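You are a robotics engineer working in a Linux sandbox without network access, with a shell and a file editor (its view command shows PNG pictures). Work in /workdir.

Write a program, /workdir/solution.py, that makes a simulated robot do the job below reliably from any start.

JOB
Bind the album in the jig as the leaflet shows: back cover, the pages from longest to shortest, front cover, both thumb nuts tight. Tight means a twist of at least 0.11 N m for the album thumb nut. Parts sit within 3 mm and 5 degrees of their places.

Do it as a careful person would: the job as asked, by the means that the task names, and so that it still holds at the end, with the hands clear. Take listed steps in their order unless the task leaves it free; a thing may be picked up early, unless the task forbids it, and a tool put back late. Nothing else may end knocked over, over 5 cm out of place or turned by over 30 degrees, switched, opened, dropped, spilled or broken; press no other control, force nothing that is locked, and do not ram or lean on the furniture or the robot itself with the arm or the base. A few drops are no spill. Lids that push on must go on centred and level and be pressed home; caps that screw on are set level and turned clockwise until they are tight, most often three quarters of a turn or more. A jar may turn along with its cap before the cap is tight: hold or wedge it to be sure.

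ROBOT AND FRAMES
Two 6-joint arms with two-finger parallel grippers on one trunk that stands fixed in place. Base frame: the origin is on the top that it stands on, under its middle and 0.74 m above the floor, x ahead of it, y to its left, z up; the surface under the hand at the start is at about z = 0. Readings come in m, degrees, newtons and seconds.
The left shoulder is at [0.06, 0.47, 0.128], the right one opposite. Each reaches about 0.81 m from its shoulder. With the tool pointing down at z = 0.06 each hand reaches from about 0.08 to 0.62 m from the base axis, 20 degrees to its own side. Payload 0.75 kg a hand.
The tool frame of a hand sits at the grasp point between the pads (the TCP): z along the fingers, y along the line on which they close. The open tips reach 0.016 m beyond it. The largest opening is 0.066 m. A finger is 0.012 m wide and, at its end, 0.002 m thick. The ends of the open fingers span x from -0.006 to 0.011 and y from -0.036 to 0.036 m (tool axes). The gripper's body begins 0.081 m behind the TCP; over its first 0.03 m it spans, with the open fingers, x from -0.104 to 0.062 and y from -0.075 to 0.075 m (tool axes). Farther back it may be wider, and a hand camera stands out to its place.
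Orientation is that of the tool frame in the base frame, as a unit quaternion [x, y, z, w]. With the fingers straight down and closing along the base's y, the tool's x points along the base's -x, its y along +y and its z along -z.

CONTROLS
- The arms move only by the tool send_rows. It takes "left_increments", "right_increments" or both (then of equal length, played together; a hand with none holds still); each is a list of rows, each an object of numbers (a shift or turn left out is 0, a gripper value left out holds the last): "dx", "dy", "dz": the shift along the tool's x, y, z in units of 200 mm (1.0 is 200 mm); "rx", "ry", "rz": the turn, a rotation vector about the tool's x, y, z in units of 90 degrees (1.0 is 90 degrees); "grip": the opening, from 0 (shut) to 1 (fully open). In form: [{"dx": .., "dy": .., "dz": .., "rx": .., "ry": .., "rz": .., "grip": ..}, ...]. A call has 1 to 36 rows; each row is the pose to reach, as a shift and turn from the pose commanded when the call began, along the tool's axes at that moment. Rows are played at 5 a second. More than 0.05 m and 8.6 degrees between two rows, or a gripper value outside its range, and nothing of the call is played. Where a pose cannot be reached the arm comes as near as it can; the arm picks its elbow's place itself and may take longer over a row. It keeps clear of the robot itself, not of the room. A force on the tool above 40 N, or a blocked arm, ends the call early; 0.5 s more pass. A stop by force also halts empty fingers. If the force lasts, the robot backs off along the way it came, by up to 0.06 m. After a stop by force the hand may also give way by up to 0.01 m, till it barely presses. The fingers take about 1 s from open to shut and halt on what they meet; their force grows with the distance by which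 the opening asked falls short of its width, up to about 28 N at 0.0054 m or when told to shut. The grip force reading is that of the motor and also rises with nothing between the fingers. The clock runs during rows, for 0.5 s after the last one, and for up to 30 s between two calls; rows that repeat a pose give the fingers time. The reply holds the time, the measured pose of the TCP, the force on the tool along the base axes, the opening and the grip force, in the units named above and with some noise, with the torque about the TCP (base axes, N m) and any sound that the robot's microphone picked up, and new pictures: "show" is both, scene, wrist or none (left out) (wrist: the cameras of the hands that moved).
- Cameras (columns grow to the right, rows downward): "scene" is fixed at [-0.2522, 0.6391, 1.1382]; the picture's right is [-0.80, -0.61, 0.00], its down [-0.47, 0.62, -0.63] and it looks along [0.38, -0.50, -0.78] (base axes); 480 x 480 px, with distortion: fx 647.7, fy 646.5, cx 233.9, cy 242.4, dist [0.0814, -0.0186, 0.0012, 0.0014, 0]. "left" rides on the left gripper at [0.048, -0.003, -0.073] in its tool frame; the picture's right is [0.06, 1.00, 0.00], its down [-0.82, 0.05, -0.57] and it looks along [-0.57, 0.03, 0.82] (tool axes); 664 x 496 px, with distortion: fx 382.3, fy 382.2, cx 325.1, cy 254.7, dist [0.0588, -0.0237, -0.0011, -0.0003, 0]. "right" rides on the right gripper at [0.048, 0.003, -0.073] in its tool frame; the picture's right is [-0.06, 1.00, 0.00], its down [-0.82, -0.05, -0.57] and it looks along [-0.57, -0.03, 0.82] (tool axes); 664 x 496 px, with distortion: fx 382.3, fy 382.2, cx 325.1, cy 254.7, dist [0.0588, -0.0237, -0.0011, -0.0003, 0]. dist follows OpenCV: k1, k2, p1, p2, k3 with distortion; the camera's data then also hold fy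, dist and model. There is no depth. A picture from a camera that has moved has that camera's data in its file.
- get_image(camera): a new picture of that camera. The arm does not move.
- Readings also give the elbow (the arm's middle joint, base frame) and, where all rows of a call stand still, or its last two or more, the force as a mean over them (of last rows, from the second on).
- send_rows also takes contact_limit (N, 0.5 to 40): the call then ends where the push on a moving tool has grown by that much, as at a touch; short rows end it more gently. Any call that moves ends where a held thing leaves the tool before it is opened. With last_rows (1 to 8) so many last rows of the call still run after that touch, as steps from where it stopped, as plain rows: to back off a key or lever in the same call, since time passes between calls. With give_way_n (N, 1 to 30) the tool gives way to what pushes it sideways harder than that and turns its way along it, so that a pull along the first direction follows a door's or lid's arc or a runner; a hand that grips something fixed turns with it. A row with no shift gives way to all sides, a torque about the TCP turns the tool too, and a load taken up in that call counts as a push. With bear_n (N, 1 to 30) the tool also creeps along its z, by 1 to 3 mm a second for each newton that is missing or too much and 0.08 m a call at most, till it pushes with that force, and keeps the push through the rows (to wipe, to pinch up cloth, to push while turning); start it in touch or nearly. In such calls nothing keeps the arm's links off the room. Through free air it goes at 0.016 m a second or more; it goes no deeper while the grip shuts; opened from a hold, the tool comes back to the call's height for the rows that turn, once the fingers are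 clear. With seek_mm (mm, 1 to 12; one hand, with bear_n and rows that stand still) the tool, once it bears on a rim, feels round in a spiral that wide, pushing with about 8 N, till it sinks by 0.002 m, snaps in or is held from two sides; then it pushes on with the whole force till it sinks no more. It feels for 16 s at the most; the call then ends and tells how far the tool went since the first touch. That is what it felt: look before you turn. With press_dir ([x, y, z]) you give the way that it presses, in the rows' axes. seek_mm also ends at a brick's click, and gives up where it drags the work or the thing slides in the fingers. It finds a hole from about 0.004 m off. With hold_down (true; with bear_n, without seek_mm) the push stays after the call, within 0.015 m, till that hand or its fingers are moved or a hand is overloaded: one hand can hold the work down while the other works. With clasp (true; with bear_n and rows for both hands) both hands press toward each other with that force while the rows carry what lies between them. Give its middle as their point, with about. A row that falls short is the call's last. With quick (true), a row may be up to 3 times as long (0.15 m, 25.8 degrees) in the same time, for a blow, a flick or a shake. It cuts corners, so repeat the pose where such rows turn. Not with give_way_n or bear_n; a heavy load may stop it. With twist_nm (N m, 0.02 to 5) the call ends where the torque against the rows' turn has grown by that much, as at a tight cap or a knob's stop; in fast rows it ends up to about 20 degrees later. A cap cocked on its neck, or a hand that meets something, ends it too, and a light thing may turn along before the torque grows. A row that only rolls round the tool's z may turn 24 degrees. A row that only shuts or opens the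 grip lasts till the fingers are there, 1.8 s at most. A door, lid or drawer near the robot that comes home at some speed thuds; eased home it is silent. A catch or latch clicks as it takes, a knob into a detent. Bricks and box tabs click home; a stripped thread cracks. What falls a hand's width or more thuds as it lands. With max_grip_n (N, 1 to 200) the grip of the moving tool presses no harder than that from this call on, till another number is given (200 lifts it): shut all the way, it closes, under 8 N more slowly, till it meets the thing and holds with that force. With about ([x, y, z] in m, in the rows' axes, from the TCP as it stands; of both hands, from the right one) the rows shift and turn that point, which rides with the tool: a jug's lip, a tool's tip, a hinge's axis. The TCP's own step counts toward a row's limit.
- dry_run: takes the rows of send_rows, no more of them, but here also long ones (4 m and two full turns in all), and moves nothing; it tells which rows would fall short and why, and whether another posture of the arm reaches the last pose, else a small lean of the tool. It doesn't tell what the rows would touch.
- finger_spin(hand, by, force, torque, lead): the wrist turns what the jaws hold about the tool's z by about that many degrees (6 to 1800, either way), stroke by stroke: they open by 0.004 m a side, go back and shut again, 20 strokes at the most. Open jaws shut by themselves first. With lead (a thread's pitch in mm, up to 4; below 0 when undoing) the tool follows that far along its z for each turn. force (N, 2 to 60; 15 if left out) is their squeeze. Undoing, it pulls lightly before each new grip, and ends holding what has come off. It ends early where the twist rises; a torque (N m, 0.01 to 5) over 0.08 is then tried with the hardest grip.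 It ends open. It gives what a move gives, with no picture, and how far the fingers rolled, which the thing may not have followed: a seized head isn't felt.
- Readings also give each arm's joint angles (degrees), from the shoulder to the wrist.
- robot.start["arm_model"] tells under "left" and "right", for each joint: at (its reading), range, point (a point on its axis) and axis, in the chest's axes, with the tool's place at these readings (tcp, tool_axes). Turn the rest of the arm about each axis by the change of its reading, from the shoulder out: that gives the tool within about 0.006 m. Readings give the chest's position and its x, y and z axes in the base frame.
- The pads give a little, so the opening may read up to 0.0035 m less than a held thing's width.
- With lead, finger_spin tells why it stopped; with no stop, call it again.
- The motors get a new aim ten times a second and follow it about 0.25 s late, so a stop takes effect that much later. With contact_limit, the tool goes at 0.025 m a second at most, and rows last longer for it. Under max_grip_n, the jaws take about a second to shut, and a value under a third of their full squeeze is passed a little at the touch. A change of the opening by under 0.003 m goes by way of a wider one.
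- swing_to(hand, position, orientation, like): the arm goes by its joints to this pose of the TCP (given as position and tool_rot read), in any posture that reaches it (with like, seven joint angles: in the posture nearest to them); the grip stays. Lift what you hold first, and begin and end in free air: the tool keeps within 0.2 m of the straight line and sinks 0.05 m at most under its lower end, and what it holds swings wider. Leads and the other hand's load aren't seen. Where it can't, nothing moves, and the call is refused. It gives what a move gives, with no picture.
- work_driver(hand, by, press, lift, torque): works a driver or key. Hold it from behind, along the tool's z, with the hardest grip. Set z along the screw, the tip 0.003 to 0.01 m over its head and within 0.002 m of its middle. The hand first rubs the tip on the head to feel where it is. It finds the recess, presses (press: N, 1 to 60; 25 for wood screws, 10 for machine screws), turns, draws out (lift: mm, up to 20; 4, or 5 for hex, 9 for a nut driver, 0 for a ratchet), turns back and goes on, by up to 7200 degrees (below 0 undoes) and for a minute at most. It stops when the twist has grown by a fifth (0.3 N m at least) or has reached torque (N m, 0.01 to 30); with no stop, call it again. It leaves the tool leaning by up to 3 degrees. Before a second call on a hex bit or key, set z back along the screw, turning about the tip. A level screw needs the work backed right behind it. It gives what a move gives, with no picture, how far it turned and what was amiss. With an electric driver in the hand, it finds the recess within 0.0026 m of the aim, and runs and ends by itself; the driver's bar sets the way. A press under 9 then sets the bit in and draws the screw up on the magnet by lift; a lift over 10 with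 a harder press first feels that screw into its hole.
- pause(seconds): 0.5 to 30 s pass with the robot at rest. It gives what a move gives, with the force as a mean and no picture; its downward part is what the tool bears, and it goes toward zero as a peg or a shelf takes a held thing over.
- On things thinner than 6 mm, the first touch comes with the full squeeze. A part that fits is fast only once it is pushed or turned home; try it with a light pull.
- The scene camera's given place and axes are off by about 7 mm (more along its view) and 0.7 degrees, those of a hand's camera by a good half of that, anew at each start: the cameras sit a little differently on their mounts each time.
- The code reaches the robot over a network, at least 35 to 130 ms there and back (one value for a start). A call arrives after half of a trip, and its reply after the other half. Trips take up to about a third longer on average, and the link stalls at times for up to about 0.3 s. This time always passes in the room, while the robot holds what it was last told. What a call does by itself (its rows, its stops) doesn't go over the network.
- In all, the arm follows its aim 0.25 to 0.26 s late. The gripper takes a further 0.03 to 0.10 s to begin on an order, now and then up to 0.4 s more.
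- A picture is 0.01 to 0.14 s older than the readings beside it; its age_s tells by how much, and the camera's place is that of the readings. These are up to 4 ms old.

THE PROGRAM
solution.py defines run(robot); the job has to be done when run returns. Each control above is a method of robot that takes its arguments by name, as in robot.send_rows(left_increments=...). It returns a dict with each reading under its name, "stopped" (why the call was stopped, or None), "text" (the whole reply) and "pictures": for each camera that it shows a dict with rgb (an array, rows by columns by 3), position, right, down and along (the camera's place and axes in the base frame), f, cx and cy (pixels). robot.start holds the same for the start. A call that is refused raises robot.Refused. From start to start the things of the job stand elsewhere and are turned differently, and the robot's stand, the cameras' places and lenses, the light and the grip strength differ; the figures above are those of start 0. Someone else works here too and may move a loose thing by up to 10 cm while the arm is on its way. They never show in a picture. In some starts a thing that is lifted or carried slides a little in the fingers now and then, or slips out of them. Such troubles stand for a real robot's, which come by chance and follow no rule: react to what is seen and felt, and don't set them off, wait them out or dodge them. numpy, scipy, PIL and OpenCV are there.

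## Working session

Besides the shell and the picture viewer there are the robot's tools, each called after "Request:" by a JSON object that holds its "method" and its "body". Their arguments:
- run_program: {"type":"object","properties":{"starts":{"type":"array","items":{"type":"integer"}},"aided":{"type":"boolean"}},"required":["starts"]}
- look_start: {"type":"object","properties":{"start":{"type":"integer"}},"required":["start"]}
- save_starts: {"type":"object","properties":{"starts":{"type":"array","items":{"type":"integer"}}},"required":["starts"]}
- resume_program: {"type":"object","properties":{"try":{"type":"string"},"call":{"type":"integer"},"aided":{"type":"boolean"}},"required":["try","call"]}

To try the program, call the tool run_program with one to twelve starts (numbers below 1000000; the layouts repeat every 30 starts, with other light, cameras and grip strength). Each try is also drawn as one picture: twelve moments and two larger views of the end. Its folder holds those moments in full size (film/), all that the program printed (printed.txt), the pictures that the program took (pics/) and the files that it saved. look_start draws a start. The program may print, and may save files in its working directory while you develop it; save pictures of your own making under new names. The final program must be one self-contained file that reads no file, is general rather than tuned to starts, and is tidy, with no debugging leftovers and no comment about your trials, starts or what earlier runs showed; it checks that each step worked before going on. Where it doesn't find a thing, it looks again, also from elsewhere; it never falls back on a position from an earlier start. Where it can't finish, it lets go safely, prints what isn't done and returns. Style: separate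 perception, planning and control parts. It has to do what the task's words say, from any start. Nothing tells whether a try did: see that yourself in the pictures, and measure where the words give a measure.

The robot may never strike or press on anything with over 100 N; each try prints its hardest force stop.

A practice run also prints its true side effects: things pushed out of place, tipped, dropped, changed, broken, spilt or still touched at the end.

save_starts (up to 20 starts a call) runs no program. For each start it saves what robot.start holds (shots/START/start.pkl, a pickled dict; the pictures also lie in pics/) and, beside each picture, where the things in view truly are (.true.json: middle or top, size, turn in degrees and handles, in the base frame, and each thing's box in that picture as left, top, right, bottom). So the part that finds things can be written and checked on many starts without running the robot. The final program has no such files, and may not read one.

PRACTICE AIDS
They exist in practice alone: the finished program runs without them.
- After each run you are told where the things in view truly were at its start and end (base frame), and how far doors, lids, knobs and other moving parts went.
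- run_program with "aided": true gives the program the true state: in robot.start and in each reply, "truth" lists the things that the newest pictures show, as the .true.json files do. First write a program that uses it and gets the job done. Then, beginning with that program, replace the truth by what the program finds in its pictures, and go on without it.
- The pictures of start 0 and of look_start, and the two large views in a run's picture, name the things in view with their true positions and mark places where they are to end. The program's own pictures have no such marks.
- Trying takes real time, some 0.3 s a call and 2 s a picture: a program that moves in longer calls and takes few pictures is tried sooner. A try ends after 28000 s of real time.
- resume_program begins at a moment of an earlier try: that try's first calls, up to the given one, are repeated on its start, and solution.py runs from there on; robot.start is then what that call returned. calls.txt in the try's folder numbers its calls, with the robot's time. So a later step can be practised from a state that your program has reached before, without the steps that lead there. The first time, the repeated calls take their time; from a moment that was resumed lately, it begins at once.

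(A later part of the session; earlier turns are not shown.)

```bash
cd /workdir; cat src/30_perception.py
```

```text
# ======================================================================================
# Perception: materials by colour, things by their shape, poses by their outlines
# ======================================================================================

# The two ends of each material's range of tints (warmth, purpleness), after white balance.
TINTS = {"grey": ((-0.05, 0.0), (0.03, 0.0)), "cream": ((0.13, -0.04), (0.19, -0.04)),
         "brown": ((0.40, 0.025), (0.55, 0.025)), "wood": ((0.38, -0.05), (0.55, -0.075)),
         "purple": ((-0.08, 0.30), (-0.12, 0.44)), "blue": ((-0.45, 0.04), (-0.68, 0.0)),
         "green": ((-0.08, -0.35), (-0.18, -0.48)), "gold": ((0.60, -0.17), (1.25, -0.54)),
         "orange": ((0.92, -0.06), (1.30, -0.22)), "red": ((0.68, 0.36), (0.97, 0.56))}
UNSEEN = -1
NUMBERS = {None: UNSEEN, **{name: k for k, name in enumerate(TINTS)}}

# A finger's outline in the tool frame, y counted from its pad: back edge, tip, front edge.
FINGER = np.array([(14.45, 13.6, -10.35), (8.4, 0.8, 19.4), (8.1, 0, 17.05), (-0.9, -0.1, 16.8),
                   (-17.9, 4.6, -30.35)]) * MM


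def tint_of(rgb):
    r, g, b = np.moveaxis(np.log(rgb + 4.0), -1, 0)
    return np.stack([(r - b) / np.sqrt(2), (r + b - 2 * g) / np.sqrt(6)], -1)


def tint_table():
    """The nearest material for every tint, in steps of 0.01 from -2."""
    grid = np.stack(np.meshgrid(*[np.arange(400) * 0.01 - 2] * 2, indexing="ij"), -1) * (1, 2)
    gaps = []
    for a, b in np.array(list(TINTS.values())) * (1, 2):
        along = np.clip((grid - a) @ (b - a) / ((b - a) @ (b - a)), 0, 1)
        gaps.append(np.linalg.norm(grid - a - along[..., None] * (b - a), axis=-1))
    return np.argmin(gaps, 0).astype(np.int16)


TINT_TABLE = tint_table()


def finger_outline(gap, side):
    return (FINGER + (0, gap / 2, 0)) * (1, side, 1)


class View:
    """One picture of a hand's camera, without its distortion."""

    def __init__(self, picture):
        self.lens = np.array([[picture["f"], 0, picture["cx"]], [0, picture["fy"], picture["cy"]], [0, 0, 1]])
        self.rgb = cv2.undistort(picture["rgb"], self.lens, np.array(picture["dist"])).astype(np.float32)
        frame = np.pad(np.full(np.array(self.rgb.shape[:2]) - 8, 255, np.uint8), 4)
        self.border = cv2.undistort(frame, self.lens, np.array(picture["dist"])) < 255
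        self.labels, self.unsure = None, None

    def white(self):
        """The tint and the brightness of the bare table."""
        tint, light = tint_of(self.rgb), self.rgb.mean(-1)
        plain = (np.linalg.norm(tint, axis=-1) < 0.25) & (light > 50)
        plain &= light > np.median(light[plain])
        return np.r_[np.median(tint[plain], 0), np.median(light[plain])]

    def sort_materials(self, white, tool, gap):
        """Gives each pixel its material, but for the fingers; tool is their pose in the camera's frame.

        In deep shade and in glare it is unsure whether a pixel is cream."""
        smooth = cv2.GaussianBlur(self.rgb, (0, 0), 0.7)
        cell = np.clip((tint_of(smooth) - white[:2] + 2.005) * 100, 0, 399).astype(int)
        labels = TINT_TABLE[cell[..., 0], cell[..., 1]]
        grey, cream, wood = NUMBERS["grey"], NUMBERS["cream"], NUMBERS["wood"]
        light = smooth.mean(-1) / white[2]
        glare = smooth[..., :2].min(-1) > 235
        unsure = np.isin(labels, (cream, wood)) & (light < 0.5) | glare
        labels[(labels == wood) & glare] = NUMBERS["gold"]
        labels[(labels == cream) & (light < 0.35) | (smooth.max(-1) < 0.16 * white[2])] = grey
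        labels[(labels == grey) & (light > 1.4)] = cream
        self.unsure = unsure & (labels != cream)
        hidden = self.border.astype(np.uint8)
        for side in (-1, 1):
            p = self.project(apply(tool, finger_outline(gap, side)))
            far = [p[3] + 900 * unit(p[4] - p[3]), p[1] + 900 * unit(p[0] - p[1])]
            edge = np.vstack([p[1:4], far]).round().astype(np.int32)
            cv2.fillPoly(hidden, [edge], 1)
            cv2.polylines(hidden, [edge], True, 1, 7)
        self.labels = np.where(hidden, UNSEEN, labels).astype(np.int16)

    def project(self, points):
        pixels = points @ self.lens.T
        return pixels[..., :2] / np.maximum(pixels[..., 2:], 1e-4)

    def rays(self, pixels):
        return np.concatenate([pixels, np.ones_like(pixels[..., :1])], -1) @ inv(self.lens).T

    def colours_at(self, pixels):
        return cv2.remap(self.rgb, pixels.astype(np.float32), None, cv2.INTER_LINEAR)

    def labels_at(self, pixels, sought=None):
        """The materials of some pixels; UNSEEN where it can't be told whether they are of the sought one."""
        column, row = np.moveaxis(np.clip(pixels.round(), 0, np.array(self.labels.shape[::-1]) - 1).astype(int), -1, 0)
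        return np.where(self.unsure[row, column] & (sought == NUMBERS["cream"]), UNSEEN, self.labels[row, column])


def cast(placed, origins, directions):
    """Depth, material and number of the first thing that each ray meets; placed lists (thing, pose)."""
    depth = np.full(np.broadcast_shapes(np.shape(origins), np.shape(directions))[:-1], np.inf)
    material, owner = np.zeros(depth.shape, int), np.full(depth.shape, -1)
    for number, (thing, at) in enumerate(placed):
        start, way = apply(inv(at), origins), directions @ at[:3, :3]
        for solid in thing.solids + thing.under:
            along = solid.hit(start, way)
            first = along < depth
            depth[first], material[first], owner[first] = along[first], NUMBERS[solid.material], number
    return depth, material, owner


def silhouette(view, solid, at):
    """Points along the edge of a solid as the camera sees it, and the way that the edge runs there."""
    p = apply(at, solid.points)
    near = 10 * MM
    front, behind = p[p[:, 2] > near], p[p[:, 2] <= near]
    if len(front) < 3:
        return np.zeros((0, 3)), np.zeros((0, 3))
    a, b = front[:, None], behind[None]
    p = np.vstack([front, (a + (b - a) * (near - a[..., 2:]) / (b[..., 2:] - a[..., 2:])).reshape(-1, 3)])
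    hull = p[cv2.convexHull(view.project(p).astype(np.float32), returnPoints=False)[:, 0]]
    points, ways = [], []
    for a, b in zip(hull, np.roll(hull, -1, 0)):
        count = max(1, int(np.linalg.norm(b - a) / max(1.5 * MM, (a[2] + b[2]) / 150)))
        points += [a + (b - a) * (k + 0.5) / count for k in range(count)]
        ways += [unit(b - a)] * count
    return np.array(points), np.array(ways)


def edge_normals(view, points, ways):
    pixels = view.project(points)
    along = unit(view.project(points + 0.1 * MM * ways) - pixels)
    return pixels, np.c_[along[:, 1], -along[:, 0]]


def outline(view, thing, at, others):
    """Where the thing should stand out from another material: points, pixels, normals, material and slack.

    A narrow side face may be as light as the top or as dark as the shade below it. There the edge is
    expected half way up the side, with more slack. A nut's knurled side has more slack too."""
    parts = [silhouette(view, solid, at) + (solid,) for solid in thing.solids if solid.material]
    points = np.vstack([p for p, _, _ in parts])
    material, top = np.vstack([np.tile((NUMBERS[solid.material], solid.points[:, 2].max()), (len(p), 1))
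                               for p, _, solid in parts]).T
    pixels, normals = edge_normals(view, points, np.vstack([w for _, w, _ in parts]))
    sides = pixels + np.array([-0.3, -2.5, 0.3, 2.5])[:, None, None] * normals
    depth, seen, owner = cast([(thing, at)] + others, np.zeros(3), view.rays(sides))
    keep = ((owner[:2] == 0) & (seen[:2] == material) & (seen[2:] != material) & (seen[2:] != UNSEEN)).all(0)
    keep &= (abs(depth[0] - points[:, 2]) < 4 * MM) & (view.labels_at(sides) != UNSEEN).all(0)
    keep &= view.labels_at(sides[1], material) != UNSEEN
    points = apply(inv(at), points)
    side = ((pixels - view.project(apply(at, np.c_[points[:, :2], top]))) * normals).sum(1)
    side[(side < 0) | (side > 6) | thing.is_round] = 0
    points[:, 2] += np.where(side > 0, top - points[:, 2], 0) / 2
    pixels = view.project(apply(at, points))
    slack = np.hypot(1, side + thing.is_round * 0.6 * MM * view.lens[0, 0] / at[2, 3])
    return points[keep], pixels[keep], normals[keep], material[keep], slack[keep]


def profiles(pixels, normals, reach):
    """Three lines of pixels across each edge, in half-pixel steps."""
    across = np.arange(-reach, reach + 0.1, 0.5)
    lines = pixels[:, None] + normals[:, None] * across[:, None]
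    return across, [lines + k * normals[:, None, ::-1] * (1, -1) for k in (-1, 0, 1)]


def slopes_of(view, lines):
    colours = sum(view.colours_at(line) for line in lines) / len(lines)
    return np.gradient(colours, axis=1)


def peak_near(across, strength, middle, half_width):
    window = np.clip(middle[:, None] + np.arange(-half_width, half_width + 1), 0, len(across) - 1)
    weight = np.take_along_axis(np.maximum(strength, 0), window, 1) ** 3 + 1e-9
    return (weight * across[window]).sum(1) / weight.sum(1)


def find_edges(view, pixels, normals, material, reach):
    """How far out along each normal the material ends, and whether it clearly does."""
    across, lines = profiles(pixels, normals, reach + 3)
    labels = np.array([view.labels_at(line) for line in lines])
    own = (labels == material[:, None]).mean(0)
    foreign = ((labels != material[:, None]) & (labels != UNSEEN)).mean(0)
    inside, outside = [np.cumsum(np.c_[np.zeros(len(pixels)), share], 1) for share in (own, foreign)]
    k = np.arange(6, len(across) - 6)
    clear = (inside[:, k - 1] - inside[:, k - 6] + outside[:, k + 7] - outside[:, k + 2]) / 5 - 1
    best = np.argmax(clear - 0.1 * abs(across[k]) / reach, 1)
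    strength = np.linalg.norm(slopes_of(view, lines), axis=-1)
    window = k[best][:, None] + np.arange(-4, 5)
    steepest = k[best] - 4 + np.take_along_axis(strength, window, 1).argmax(1)
    return peak_near(across, strength, steepest, 3), clear.max(1) > 0.5


def find_rims(view, thing, at, others, reach):
    """The rims that face the camera: points, pixels found, normals and slack. Brass may be light or dark."""
    counts = [16 if hole[3] > 0 else 48 for hole in thing.holes]
    local = np.vstack([circle(*hole, count) for hole, count in zip(thing.holes, counts)])
    ways = np.vstack([np.roll(circle(0, 0, 0, 1, count), -count // 4, 0) for count in counts]) @ at[:3, :3].T
    points = apply(at, local)
    pixels, normals = edge_normals(view, points, ways)
    across, lines = profiles(pixels, normals, reach + 1.5)
    darkening = -slopes_of(view, lines).sum(-1)
    if thing.is_round:
        darkening = abs(darkening)
    steepest = 3 + darkening[:, 3:-3].argmax(1)
    keep = (darkening.max(1) > 8) & (view.labels_at(lines[1]) != UNSEEN).all(1)
    keep &= cast(others, np.zeros(3), view.rays(pixels))[0] > points[:, 2] - 1 * MM
    keep &= unit(points) @ at[:3, 2] * np.where(local[:, 2] > 0, -1, 1) > 0.25
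    found = pixels + normals * peak_near(across, darkening, steepest, 3)[:, None]
    return local[keep], found[keep], normals[keep], np.full(keep.sum(), 0.6 if thing.is_round else 1.3)


def pose_slopes(view, at, points, normals):
    """How each point moves along its normal when the thing takes a small step in its own frame."""
    seen = apply(at, points)
    pixels = view.project(seen)
    pull = (np.c_[normals, -(normals * pixels).sum(1)] @ view.lens / seen[:, 2:]) @ at[:3, :3]
    return pixels, np.c_[pull, np.cross(points, pull)]


class Fit:
    """A thing's pose in the camera's frame, drawn from an expected pose onto its outline in the picture."""

    EDGE_ERROR, INDEPENDENT_EDGES = 0.35, 20

    def __init__(self, view, thing, expected, doubt, others=(), reaches=(12, 6, 3, 2)):
        self.at, self.share, self.count, self.in_view = expected, 0.0, 0, 0
        for reach in reaches:
            points, pixels, normals, material, slack = outline(view, thing, self.at, list(others))
            self.in_view = self.in_view or len(points)
            if len(points) < 12:
                self.share, self.count = 0.0, 0
                return
            offsets, clear = find_edges(view, pixels, normals, material, reach + 1)
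            edges = [a[clear] for a in (points, pixels + normals * offsets[:, None], normals, slack)]
            if reach <= 3 and thing.holes:
                rims = find_rims(view, thing, self.at, list(others), reach)
                edges = [np.concatenate(pair) for pair in zip(edges, rims)]
            errors = self.draw(view, expected, doubt, *edges, max(0.6, reach / 4))
            judged = errors if thing.is_round else errors[:clear.sum()]
            self.count = int((abs(judged) < 1.5).sum())
            self.share = self.count / (len(judged) + (~clear).sum())

    def draw(self, view, expected, doubt, points, found, normals, slack, scale):
        weight = 1 / ((self.EDGE_ERROR * slack) ** 2 * max(1, len(points) / self.INDEPENDENT_EDGES))
        for loosen in (4, 3, 2, 1.5, 1, 1):
            pixels, slopes = pose_slopes(view, self.at, points, normals)
            errors = ((found - pixels) * normals).sum(1)
            weighted = slopes.T * weight / (1 + (errors / (scale * loosen * slack)) ** 2) ** 2
            self.information, self.pull = weighted @ slopes, weighted @ errors
            self.linearised = self.at
            back = unstep(inv(self.at) @ expected) / doubt ** 2
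            self.at = self.at @ step(np.linalg.solve(self.information + np.diag(doubt ** -2), self.pull + back))
        self.doubt = np.sqrt(np.diag(inv(self.information + np.diag(doubt ** -2))))
        return errors / slack


def bore_is_dark(view, at):
    """Whether a nut in this pose shows a face, and the picture has a dark spot in the middle of that."""
    facing = unit(at[:3, 3]) @ at[:3, 2]
    rings = np.array([circle(0, 0, NUT_HEIGHT * (facing < 0), share * NUT_BORE, 16) for share in (0.5, 1.6)])
    bore, face = np.median(view.colours_at(view.project(apply(at, rings))).mean(-1), 1)
    return abs(facing) > 0.25 and bore < 0.62 * face


def fit_nut(view, nut, upright, doubt, others):
    """Fits a nut that lies about where it would stand in this pose: upright, upside down or on its side.

    Returns the best fit, or None if that is not convincing."""
    sides = shift(z=NUT_RADIUS) @ turn("z", np.arange(8) * 45 * DEG) @ turn("y", np.pi / 2) @ shift(z=-NUT_HEIGHT / 2)
    guesses = [(np.eye(4), doubt, 55)]
    if np.linalg.norm(upright[:3, 3]) < 300 * MM:
        guesses.append((shift(z=NUT_HEIGHT) @ turn("y", np.pi), doubt, 55))
        guesses += [(at, np.r_[doubt[2::-1], np.array([20, 2, 1]) * DEG], 25) for at in sides]
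    ranked = []
    for at, doubt, least in guesses:
        fit = Fit(view, nut, upright @ at, doubt, others, (20, 12, 6, 3, 2))
        dark = bore_is_dark(view, fit.at)
        plain = fit.count > least and fit.share > (0.64 if dark else 0.72)
        ranked.append((fit.share + fit.count / 200 + dark / 2, fit if plain else None))
    return max(ranked, key=lambda pair: pair[0])[1]


def fit_fingers(shots, mount):
    """The camera's place on the hand, from the fingers' dark outlines in (view, gap) pairs."""
    stretches = ((1, 0, 0.05, 0.7), (3, 2, 0.15, 0.85), (4, 3, 0.3, 0.97))
    tool = inv(mount)
    for reach in (30, 20, 8, 4, 3):
        edges = []
        for view, gap in shots:
            for side in (-1, 1):
                p = finger_outline(gap, side)
                points = np.array([p[a] + (p[b] - p[a]) * f for a, b, *span in stretches
                                   for f in np.linspace(*span, 14)])
                ways = np.repeat([unit(p[b] - p[a]) * side for a, b, *_ in stretches], 14, 0)
                pixels, normals = edge_normals(view, apply(tool, points), ways @ tool[:3, :3].T)
                across, lines = profiles(pixels, normals, reach + 2)
                light = sum(view.colours_at(line) for line in lines).max(-1) / len(lines)
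                rise = np.where(light[:, :-4] < 85, light[:, 4:] - light[:, :-4], 0)
                found = pixels + normals * peak_near(across[2:-2], rise, rise.argmax(1), 2)[:, None]
                keep = (rise.max(1) > 25) & ((found > 15) & (found < np.array(view.rgb.shape[1::-1]) - 15)).all(1)
                edges.append((view, points[keep], found[keep], normals[keep]))

        def errors(offset):
            return np.concatenate([((view.project(apply(shift(*offset) @ inv(mount), points)) - found) * normals).sum(1)
                                   for view, points, found, normals in edges] + [offset / (4 * MM)])

        offset = least_squares(errors, (tool - inv(mount))[:3, 3], loss="cauchy", f_scale=max(0.5, reach / 6),
                               x_scale=MM).x
        tool = shift(*offset) @ inv(mount)
    return inv(tool)


WORK_AREA, MAP_CELL = np.array([(-0.02, -0.66), (0.54, 0.66)]), 2.5 * MM


def map_points(height):
    x, y = np.meshgrid(*[np.arange(low, high, MAP_CELL) for low, high in WORK_AREA.T], indexing="ij")
    return np.stack([x, y, np.full(x.shape, height)], -1)


def search_nuts(view, camera, floor):
    """Upright poses at the patches of brass that are about as large as a nut on this floor; the likeliest four."""
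    brass = cv2.morphologyEx((view.labels == NUMBERS["gold"]).astype(np.uint8), cv2.MORPH_CLOSE, np.ones((5, 5)))
    _, _, boxes, middles = cv2.connectedComponentsWithStats(brass)
    found = []
    for (*_, width, height, area), ray in zip(boxes[1:], view.rays(middles[1:]) @ camera[:3, :3].T):
        depth = (floor + NUT_HEIGHT * 0.6 - camera[2, 3]) / min(ray[2], -0.1)
        x, y, _ = camera[:3, 3] + depth * ray
        size = area * (depth / view.lens[0, 0]) ** 2 / (np.pi * NUT_RADIUS ** 2)
        compact = area / max(width, height) ** 2
        if 0.35 < size < 2.5 and compact > 0.3 and (np.clip((x, y), *WORK_AREA) == (x, y)).all():
            found.append((compact - abs(np.log(size)) / 2, level(x, y, floor, 0)))
    return sorted(found, key=lambda pair: -pair[0])[:4]


def search(view, camera, thing, floor):
    """The two level poses at which the thing's shape, seen from above, best matches the picture's materials."""
    bare = Thing(thing.name, thing.solids)
    radius = np.linalg.norm(bare.corners()[:, :2], axis=1).max() + 8 * MM
    cells = int(radius / MAP_CELL)
    span = np.arange(-cells, cells + 1) * MAP_CELL
    above = np.stack(list(np.meshgrid(span, span, indexing="ij")) + [np.ones((len(span),) * 2)], -1)
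    depth, shape, _ = cast([(bare, np.eye(4))], above, -UP)
    seen = apply(inv(camera), map_points(floor + 1 - np.median(depth[shape > 0])))
    materials = np.unique(shape[shape > 0])
    labels = np.where(seen[..., 2] > 20 * MM, view.labels_at(view.project(seen), materials[0]), UNSEEN)
    rows, columns = np.nonzero(cv2.blur(np.isin(labels, materials).astype(np.float32), (4, 4)) > 0.7)
    if len(rows) == 0:
        return []
    top, left = max(0, rows.min() - cells), max(0, columns.min() - cells)
    labels = labels[top:rows.max() + cells + 1, left:columns.max() + cells + 1]
    border = (cv2.dilate((shape > 0).astype(np.uint8), np.ones((5, 5))) > 0) & (shape == 0)
    layers = [(labels == m, 1.5 * (shape == m) - 1.5 * border) for m in materials]
    layers.append((labels != UNSEEN, -0.5 * (shape > 0)))
    headings, scores = np.arange(0, 180, 6), []
    for heading in headings:
        spin = cv2.getRotationMatrix2D((cells, cells), heading, 1)
        scores.append(sum(cv2.filter2D(image.astype(np.float32), -1,
                                       cv2.warpAffine(kernel.astype(np.float32), spin, kernel.shape),
                                       borderType=cv2.BORDER_CONSTANT) for image, kernel in layers))
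    scores, found = np.array(scores) / (shape > 0).sum(), []
    for _ in range(2):
        k, row, column = np.unravel_index(scores.argmax(), scores.shape)
        if scores[k, row, column] > 0.45:
            x, y = WORK_AREA[0] + MAP_CELL * np.array([top + row, left + column])
            found.append((scores[k, row, column], level(x, y, floor, headings[k] * DEG)))
        scores[:, max(0, row - 8):row + 9, max(0, column - 8):column + 9] = 0
    return found


def marks_shown(view, sheet, at):
    """How plainly a sheet's posts, its holes or the longer sheet under it appear where this pose puts them, 0 to 1."""
    def labels(*points):
        return view.labels_at(view.project(apply(at, np.vstack(points))))

    if not sheet.holes:
        posts = [np.linspace((x, y, THREAD_START), (x, y, POST_TOP - 2 * MM), 8) for x, y in sheet.posts]
        return np.mean(labels(*posts) == NUMBERS["gold"])
    if sheet.under:
        x = sheet.solids[0].points[:, 0].max() + 5 * MM
        return np.mean(labels(np.linspace((x, -20 * MM, 0), (x, 20 * MM, 0), 16)) == NUMBERS[sheet.under[0].material])
    holes = np.vstack([circle(x, y, z / 2, radius / 3, 8) for x, y, z, radius in sheet.holes])
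    inside, beside = view.colours_at(view.project(apply(at, [holes, holes + (12 * MM, 0, 0)]))).mean(-1)
    other = (labels(holes) != NUMBERS[sheet.solids[0].material]) | (inside < 0.6 * beside)
    return np.mean(other & (labels(holes) != UNSEEN))
```

```bash
cd /workdir; cat src/40_calibration.py src/45_scene.py
```

```text
# ======================================================================================
# Perception: the arms' errors and the things' places, fitted together to all that was seen
# ======================================================================================

class ArmModel:
    """Where an arm's fingers and camera truly are for given joint readings."""

    # Joint offsets, sag of shoulder and elbow, shift of the base, step from the flange to the fingers.
    DOUBT = np.r_[np.array([3, 3, 3, 5, 5, 5, 0.5, 0.5]) * DEG, [2 * MM] * 3, spread(1.5, 1.5, 0.5, 0.5)]

    def __init__(self, kinematics, mount):
        self.kinematics, self.mount = kinematics, mount
        self.errors = np.zeros(len(self.DOUBT))

    def offsets(self, q, errors):
        angles = q * self.kinematics.sense
        upper, fore = np.sin(angles[..., 1]), np.sin(angles[..., 1] + angles[..., 2])
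        sag = np.zeros(q.shape)
        sag[..., 1], sag[..., 2] = errors[6] * (upper + fore), errors[7] * fore
        return errors[:6] + sag

    def tool(self, q, change=0.0):
        errors = self.errors + change
        return shift(*errors[8:11]) @ self.kinematics.forward(q + self.offsets(q, errors)) @ step(errors[11:])

    def camera(self, q, change=0.0):
        return self.tool(q, change) @ self.mount

    def readings_for(self, tool):
        true = self.kinematics.inverse(shift(*-self.errors[8:11]) @ tool @ inv(step(self.errors[11:])))
        return true - self.offsets(true - self.errors[:6], self.errors)


class Landmark:
    """The pose of a thing while it rests. If it lies flat, floor is at what height, within a doubt."""

    def __init__(self, at, floor=None, doubt=0.1 * MM):
        self.pose, self.floor, self.doubt = at, floor, doubt


class Sighting:
    """What one fit tells about a landmark's pose in a camera's frame."""

    def __init__(self, model, q, landmark, fit):
        self.model, self.q, self.landmark, self.at = model, q, landmark, fit.linearised
        blur = 0.2 + 1.2 * np.linalg.norm(self.at[:3, 3])
        soften = inv(np.eye(6) + fit.information * spread(blur, blur, 0.15, 0.15) ** 2)
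        values, vectors = np.linalg.eigh(soften @ fit.information)
        root = np.sqrt(np.maximum(values, 1e-6))
        self.root, self.bias = root[:, None] * vectors.T, vectors.T @ soften @ fit.pull / root
        self.misfit = 0.0


def calibrate(sightings, rounds=3):
    """Refines the arms' errors and the landmarks' poses by robust Gauss-Newton steps."""
    models = list({id(s.model): s.model for s in sightings}.values())
    landmarks = list({id(s.landmark): s.landmark for s in sightings}.values())
    size = len(ArmModel.DOUBT)
    first = size * len(models)
    for _ in range(rounds):
        normal = np.diag(np.r_[np.zeros(first), np.tile(spread(50, 50, 10, 10) ** -2, len(landmarks))])
        pull = np.zeros(len(normal))
        for m, model in enumerate(models):
            own = np.arange(m * size, (m + 1) * size)
            normal[own, own] += ArmModel.DOUBT ** -2
            pull[own] -= model.errors / ArmModel.DOUBT ** 2
            group = [s for s in sightings if s.model is model]
            q, seen, poses = [np.array(a) for a in zip(*[(s.q, s.at, s.landmark.pose) for s in group])]
            gaps = np.stack([unstep(inv(model.camera(q, change[:size]) @ seen) @ poses @ step(change[size:]))
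                             for change in 1e-7 * np.eye(size + 7, size + 6, -1)], -1)
            for s, gap in zip(group, gaps):
                error = s.root @ gap[:, 0] - s.bias
                s.misfit = np.linalg.norm(error)
                slopes = s.root @ (gap[:, 1:] - gap[:, :1]) / 1e-7
                columns = np.r_[own, first + 6 * landmarks.index(s.landmark) + np.arange(6)]
                weight = 1 / np.hypot(1, s.misfit / 3)
                normal[np.ix_(columns, columns)] += weight * slopes.T @ slopes
                pull[columns] -= weight * slopes.T @ error
        for k, landmark in enumerate(landmarks):
            if landmark.floor is not None:
                columns = first + 6 * k + np.arange(6)
                up, height = landmark.pose[2, :3], landmark.pose[2, 3]
                slopes = np.array([[*up, 0, 0, 0], [0, 0, 0, up[2], 0, -up[0]], [0, 0, 0, 0, up[2], -up[1]]])
                weighted = slopes.T / np.array([landmark.doubt, 0.05 * DEG, 0.05 * DEG]) ** 2
                normal[np.ix_(columns, columns)] += weighted @ slopes
                pull[columns] -= weighted @ (height - landmark.floor, up[1], -up[0])
        change = np.linalg.solve(normal, pull)
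        for m, model in enumerate(models):
            model.errors = model.errors + change[m * size:(m + 1) * size]
        for k, landmark in enumerate(landmarks):
            landmark.pose = landmark.pose @ step(change[first + 6 * k:first + 6 * k + 6])


class Shot:
    """A picture, with the arm and the joint readings at which it was taken."""

    def __init__(self, model, q, view):
        self.model, self.q, self.view = model, q, view

    def camera(self):
        return self.model.camera(self.q)


class Scene:
    """What is known of the things. The album is known by its top: first the jig, then the sheet put in last."""

    def __init__(self):
        self.sheets = [make_sheet(number, *sheet) for number, sheet in enumerate(SHEETS)]
        self.nuts = [make_nut("first thumb nut"), make_nut("second thumb nut")]
        self.album = make_jig()
        self.things = [self.album] + self.sheets + self.nuts
        self.sightings = []
        self.held, self.held_at = None, None
        self.on_post = {}           # for each nut that sits on a post, the number of that post

    def placed(self, thing):
        """The other things that rest somewhere, with their poses."""
        return [(other, other.pose) for other in self.things if other is not thing and other.landmark]

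    def around(self, shot, thing):
        """The other things and their poses in the camera's frame."""
        to_camera = inv(shot.camera())
        placed = [(other, to_camera @ at) for other, at in self.placed(thing)]
        if self.held and self.held is not thing:
            placed.append((self.held, inv(shot.model.mount) @ self.held_at))
        return placed

    def candidates(self, shot, thing, floor, doubt):
        """The fits that a search of the picture leads to, as (score, fit), the best first."""
        others, camera, found = self.around(shot, thing), shot.camera(), []
        places = search_nuts(shot.view, camera, floor) if thing.is_round else search(shot.view, camera, thing, floor)
        fitter = fit_nut if thing.is_round else partial(self.fit_either_way, camera)
        for score, rough in places:
            fit = fitter(shot.view, thing, inv(camera) @ rough, doubt, others)
            if fit:
                found.append((score + fit.share, fit))
        return sorted(found, key=lambda pair: -pair[0])

    def fit_either_way(self, camera, view, thing, rough, doubt, others):
        """Fits a long thing this or the other way round; None unless it is plain how it lies."""
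        def lies_as_before(at):
            play = spread(120, 20, 15, 40) if thing is self.album else spread(10, 20, 15, 8)
            return thing.pose is not None and (abs(unstep(inv(thing.pose) @ camera @ at)) < play).all()

        fits = [Fit(view, thing, rough @ turn("z", flip), doubt, others, (20, 12, 6, 3, 2))
                for flip in ((0, np.pi) if thing in self.sheets else (0,))]
        if len(fits) == 2:
            shown = [(marks_shown(view, thing, fit.at) + lies_as_before(fit.at) / 3) * fit.share for fit in fits]
            fits = [fits[np.argmax(shown)]] if np.ptp(shown) > 0.2 else []
        return next((fit for fit in fits if fit.count > 60 and fit.share > 0.72), None)

    def first_sight(self, shots):
        """Finds the jig and the sheets while the arms' errors are still unknown, and so calibrates the arms."""
        landmarks = []
        for thing in [self.album] + self.sheets:
            floor = 0.0 if thing is self.album else RAIL_TOP
            found = [(score, shot, fit) for shot in shots
                     for score, fit in self.candidates(shot, thing, floor, spread(10, 20, 6, 6))[:1]]
            if not found:
                continue
            _, shot, fit = max(found, key=lambda entry: entry[0])
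            landmark = Landmark(shot.camera() @ fit.at, floor)
            landmarks.append((thing, landmark))
            for _, shot, fit in found:
                if thing is self.album and (inv(landmark.pose) @ shot.camera() @ fit.at)[0, 0] < 0:
                    fit = Fit(shot.view, thing, fit.at @ turn("z", np.pi), spread(10, 20, 6, 6), reaches=(3, 2))
                gap = inv(landmark.pose) @ shot.camera() @ fit.at
                if np.linalg.norm(gap[:2, 3]) < 90 * MM and gap[0, 0] > np.cos(25 * DEG):
                    self.sightings.append(Sighting(shot.model, shot.q, landmark, fit))
        if self.sightings:
            calibrate(self.sightings, 12)
            self.sightings = [s for s in self.sightings if s.misfit < 10]
            calibrate(self.sightings)
        for thing, landmark in landmarks:
            if any(s.landmark is landmark for s in self.sightings):
                thing.landmark = landmark

    def found_at(self, shot, thing, fit):
        """Gives the thing a new place, with a floor if it lies flat at the height of one."""
        at = shot.camera() @ fit.at
        floor = min((0.0, BOARD_TOP, RAIL_TOP), key=lambda height: abs(height - at[2, 3]))
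        if thing is self.album:
            thing.landmark = Landmark(at, thing.seat)
        elif thing.is_round:
            thing.landmark = Landmark(at, at[2, 3] if lean_of(at) < 45 * DEG else None, 10 * MM)
        else:
            thing.landmark = Landmark(at, floor if abs(floor - at[2, 3]) < 2 * MM and lean_of(at) < 2 * DEG else None)
        self.sightings.append(Sighting(shot.model, shot.q, thing.landmark, fit))

    def find(self, shot, thing):
        """Searches the picture for a thing whose place is not known."""
        if thing is self.album:
            tries = [(thing.seat, spread(6, 2, 1, 6))]
        elif thing.is_round:
            tries = [(BOARD_TOP, spread(6, 3, 1, 1)), (thing.seat, spread(6, 5, 1, 1))]
        else:
            tries = [(10 * MM, spread(8, 10, 6, 6)), (45 * MM, spread(8, 10, 8, 6))]
        for floor, doubt in tries:
            for _, fit in self.candidates(shot, thing, floor, doubt):
                at = shot.camera() @ fit.at
                if -5 * MM < at[2, 3] < 75 * MM and (not thing.is_round or self.may_be_nut(shot, thing, at)):
                    self.found_at(shot, thing, fit)
                    calibrate(self.sightings, 2)
                    return True
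        return False

    def may_be_nut(self, shot, nut, at):
        """Whether something round at this pose neither floats in the air nor is the other nut."""
        other = self.nuts[1 - self.nuts.index(nut)]
        if apply(at, nut.corners())[:, 2].min() > RAIL_TOP + 10 * MM and not self.over_album(at):
            return False
        if other is self.held:
            place = shot.model.tool(shot.q) @ self.held_at
        elif other.landmark or other in self.on_post:
            place = other.pose
        else:
            return True
        sight, other_sight = [(point - shot.camera())[:3, 3] for point in (at, place)]
        return np.linalg.norm(np.cross(unit(sight), other_sight)) > 1.5 * NUT_RADIUS

    def notice(self, shot, afresh=None):
        """Checks every thing that should be in the picture, and returns those that were seen.

        The place of the thing given as afresh is taken from this picture alone."""
        camera, seen, gone = shot.camera(), [], []
        for thing, at in self.placed(None):
            doubt = spread(4, 2, 1, 3) if thing.landmark.floor is not None else spread(4, 4, 3, 3)
            fit = Fit(shot.view, thing, inv(camera) @ at, doubt, self.around(shot, thing))
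            if fit.share > 0.65 and fit.count >= (45 if thing.is_round and is_upright(at) else 25):
                if thing is afresh:
                    self.found_at(shot, thing, fit)
                else:
                    self.sightings.append(Sighting(shot.model, shot.q, thing.landmark, fit))
                seen.append((thing, fit, self.sightings[-1]))
            elif fit.share < 0.4 and fit.in_view > (25 if thing.is_round else 60):
                gone.append(thing)
        if seen:
            calibrate(self.sightings)
        moved = [entry for entry in seen if entry[2].misfit > 8]
        for thing, fit, sighting in moved:
            self.sightings.remove(sighting)
            self.found_at(shot, thing, fit)
        if moved:
            calibrate(self.sightings)
        for thing in gone:
            thing.lose()
        seen = [entry[0] for entry in seen] + [thing for thing in gone if self.find(shot, thing)]
        if self.album in seen and len(self.album.posts):
            self.measure_posts(shot)
        return seen

    def measure_posts(self, shot):
        """Corrects where the posts stand within the play of the top sheet's holes."""
        album, post = self.album, make_post()
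        top = inv(shot.camera()) @ album.pose
        others = self.around(shot, album) + [(Thing(album.name, album.solids[:1]), top)]
        posts = album.posts.copy()
        for k, (x, y) in enumerate(posts):
            fit = Fit(shot.view, post, top @ shift(x, y, BED_TOP - album.seat), spread(0.8, 0.1, 0.1, 0.1), others,
                      (6, 3, 2))
            if fit.share > 0.7 and fit.count >= 11 and np.linalg.norm(fit.at[:3, 3]) < 200 * MM:
                posts[k] = (inv(top) @ fit.at)[:2, 3]
        self.set_posts(posts, 1.3 * MM)

    def set_posts(self, posts, play):
        middles = binding_points(self.album)
        off = posts - middles
        self.album.posts = middles + unit(off) * np.minimum(np.linalg.norm(off, axis=1, keepdims=True), play)

    def post_tips(self):
        album = self.album
        return apply(album.pose, [(x, y, BED_TOP + POST_TOP - album.seat) for x, y in album.posts])

    def over_album(self, at):
        """Whether a thing at this pose lies on the album or leans on it."""
        if self.album.pose is None:
            return False
        return distance(flat(at), flat(self.album.pose)) < 90 * MM and at[2, 3] > RAIL_TOP + 3 * MM

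    def post_under(self, nut):
        """The number of the post that a nut sits on, or None. So near a post, it can stand nowhere else."""
        if nut.landmark and is_upright(nut.pose):
            off = nut.pose[:3, 3] - self.post_tips()
            for number, (x, y, z) in enumerate(off):
                if np.hypot(x, y) < 5 * MM and z < 3 * MM:
                    return number
        return None

    def check_held(self, shot):
        """Measures how the held thing lies in the fingers; False if it is not seen there."""
        thing = self.held
        expected, others = inv(shot.model.mount) @ self.held_at, self.around(shot, thing)
        for doubt, reaches in ((spread(3, 2, 2, 2), (12, 6, 3, 2)), (spread(8, 5, 8, 5), (45, 30, 20, 12, 6, 3, 2))):
            fit = Fit(shot.view, thing, expected, doubt, others, reaches)
            if fit.share > 0.7 and fit.count >= 25 and lean_of(inv(expected) @ fit.at) < 35 * DEG:
                self.held_at = shot.model.mount @ fit.at
                return True
        return False

    def check_attitude(self, shot, nut):
        """False if a close picture shows that a nut's axis points another way; the nut then gets its new pose."""
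        fit = fit_nut(shot.view, nut, inv(shot.camera()) @ nut.ground(), spread(5, 3, 1, 1), self.around(shot, nut))
        if not fit or (inv(nut.pose) @ shot.camera() @ fit.at)[2, 2] > np.cos(15 * DEG):
            return True
        self.found_at(shot, nut, fit)
        return False

    def check_at(self, shot, thing, at):
        """Looks for a thing that was let go at this pose."""
        fit = Fit(shot.view, thing, inv(shot.camera()) @ at, spread(3, 3, 2, 2), self.around(shot, thing),
                  (20, 12, 6, 3, 2))
        if fit.share > 0.72 and fit.count > (45 if thing.is_round else 60):
            self.found_at(shot, thing, fit)
        return thing.landmark is not None

    def put_on_top(self, sheet, place):
        """Makes a sheet that is seen to be seated the album's top; place is where it was meant to lie."""
        old, at = self.album, level(*sheet.pose[:2, 3], sheet.seat, heading_of(sheet.pose))
        sheet.under = [solid.moved(shift(z=-sheet.seat) @ inv(flat(place)) @ flat(old.pose) @ shift(z=old.seat))
                       for solid in old.solids + old.under]
        sheet.landmark.floor = sheet.seat
        self.things.remove(old)
        self.album = sheet
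        posts = apply(inv(at) @ place, np.c_[binding_points(sheet), [0, 0]])
        self.set_posts(posts[:, :2], 0.5 * MM if sheet.holes else 0)
        calibrate(self.sightings, 2)
```

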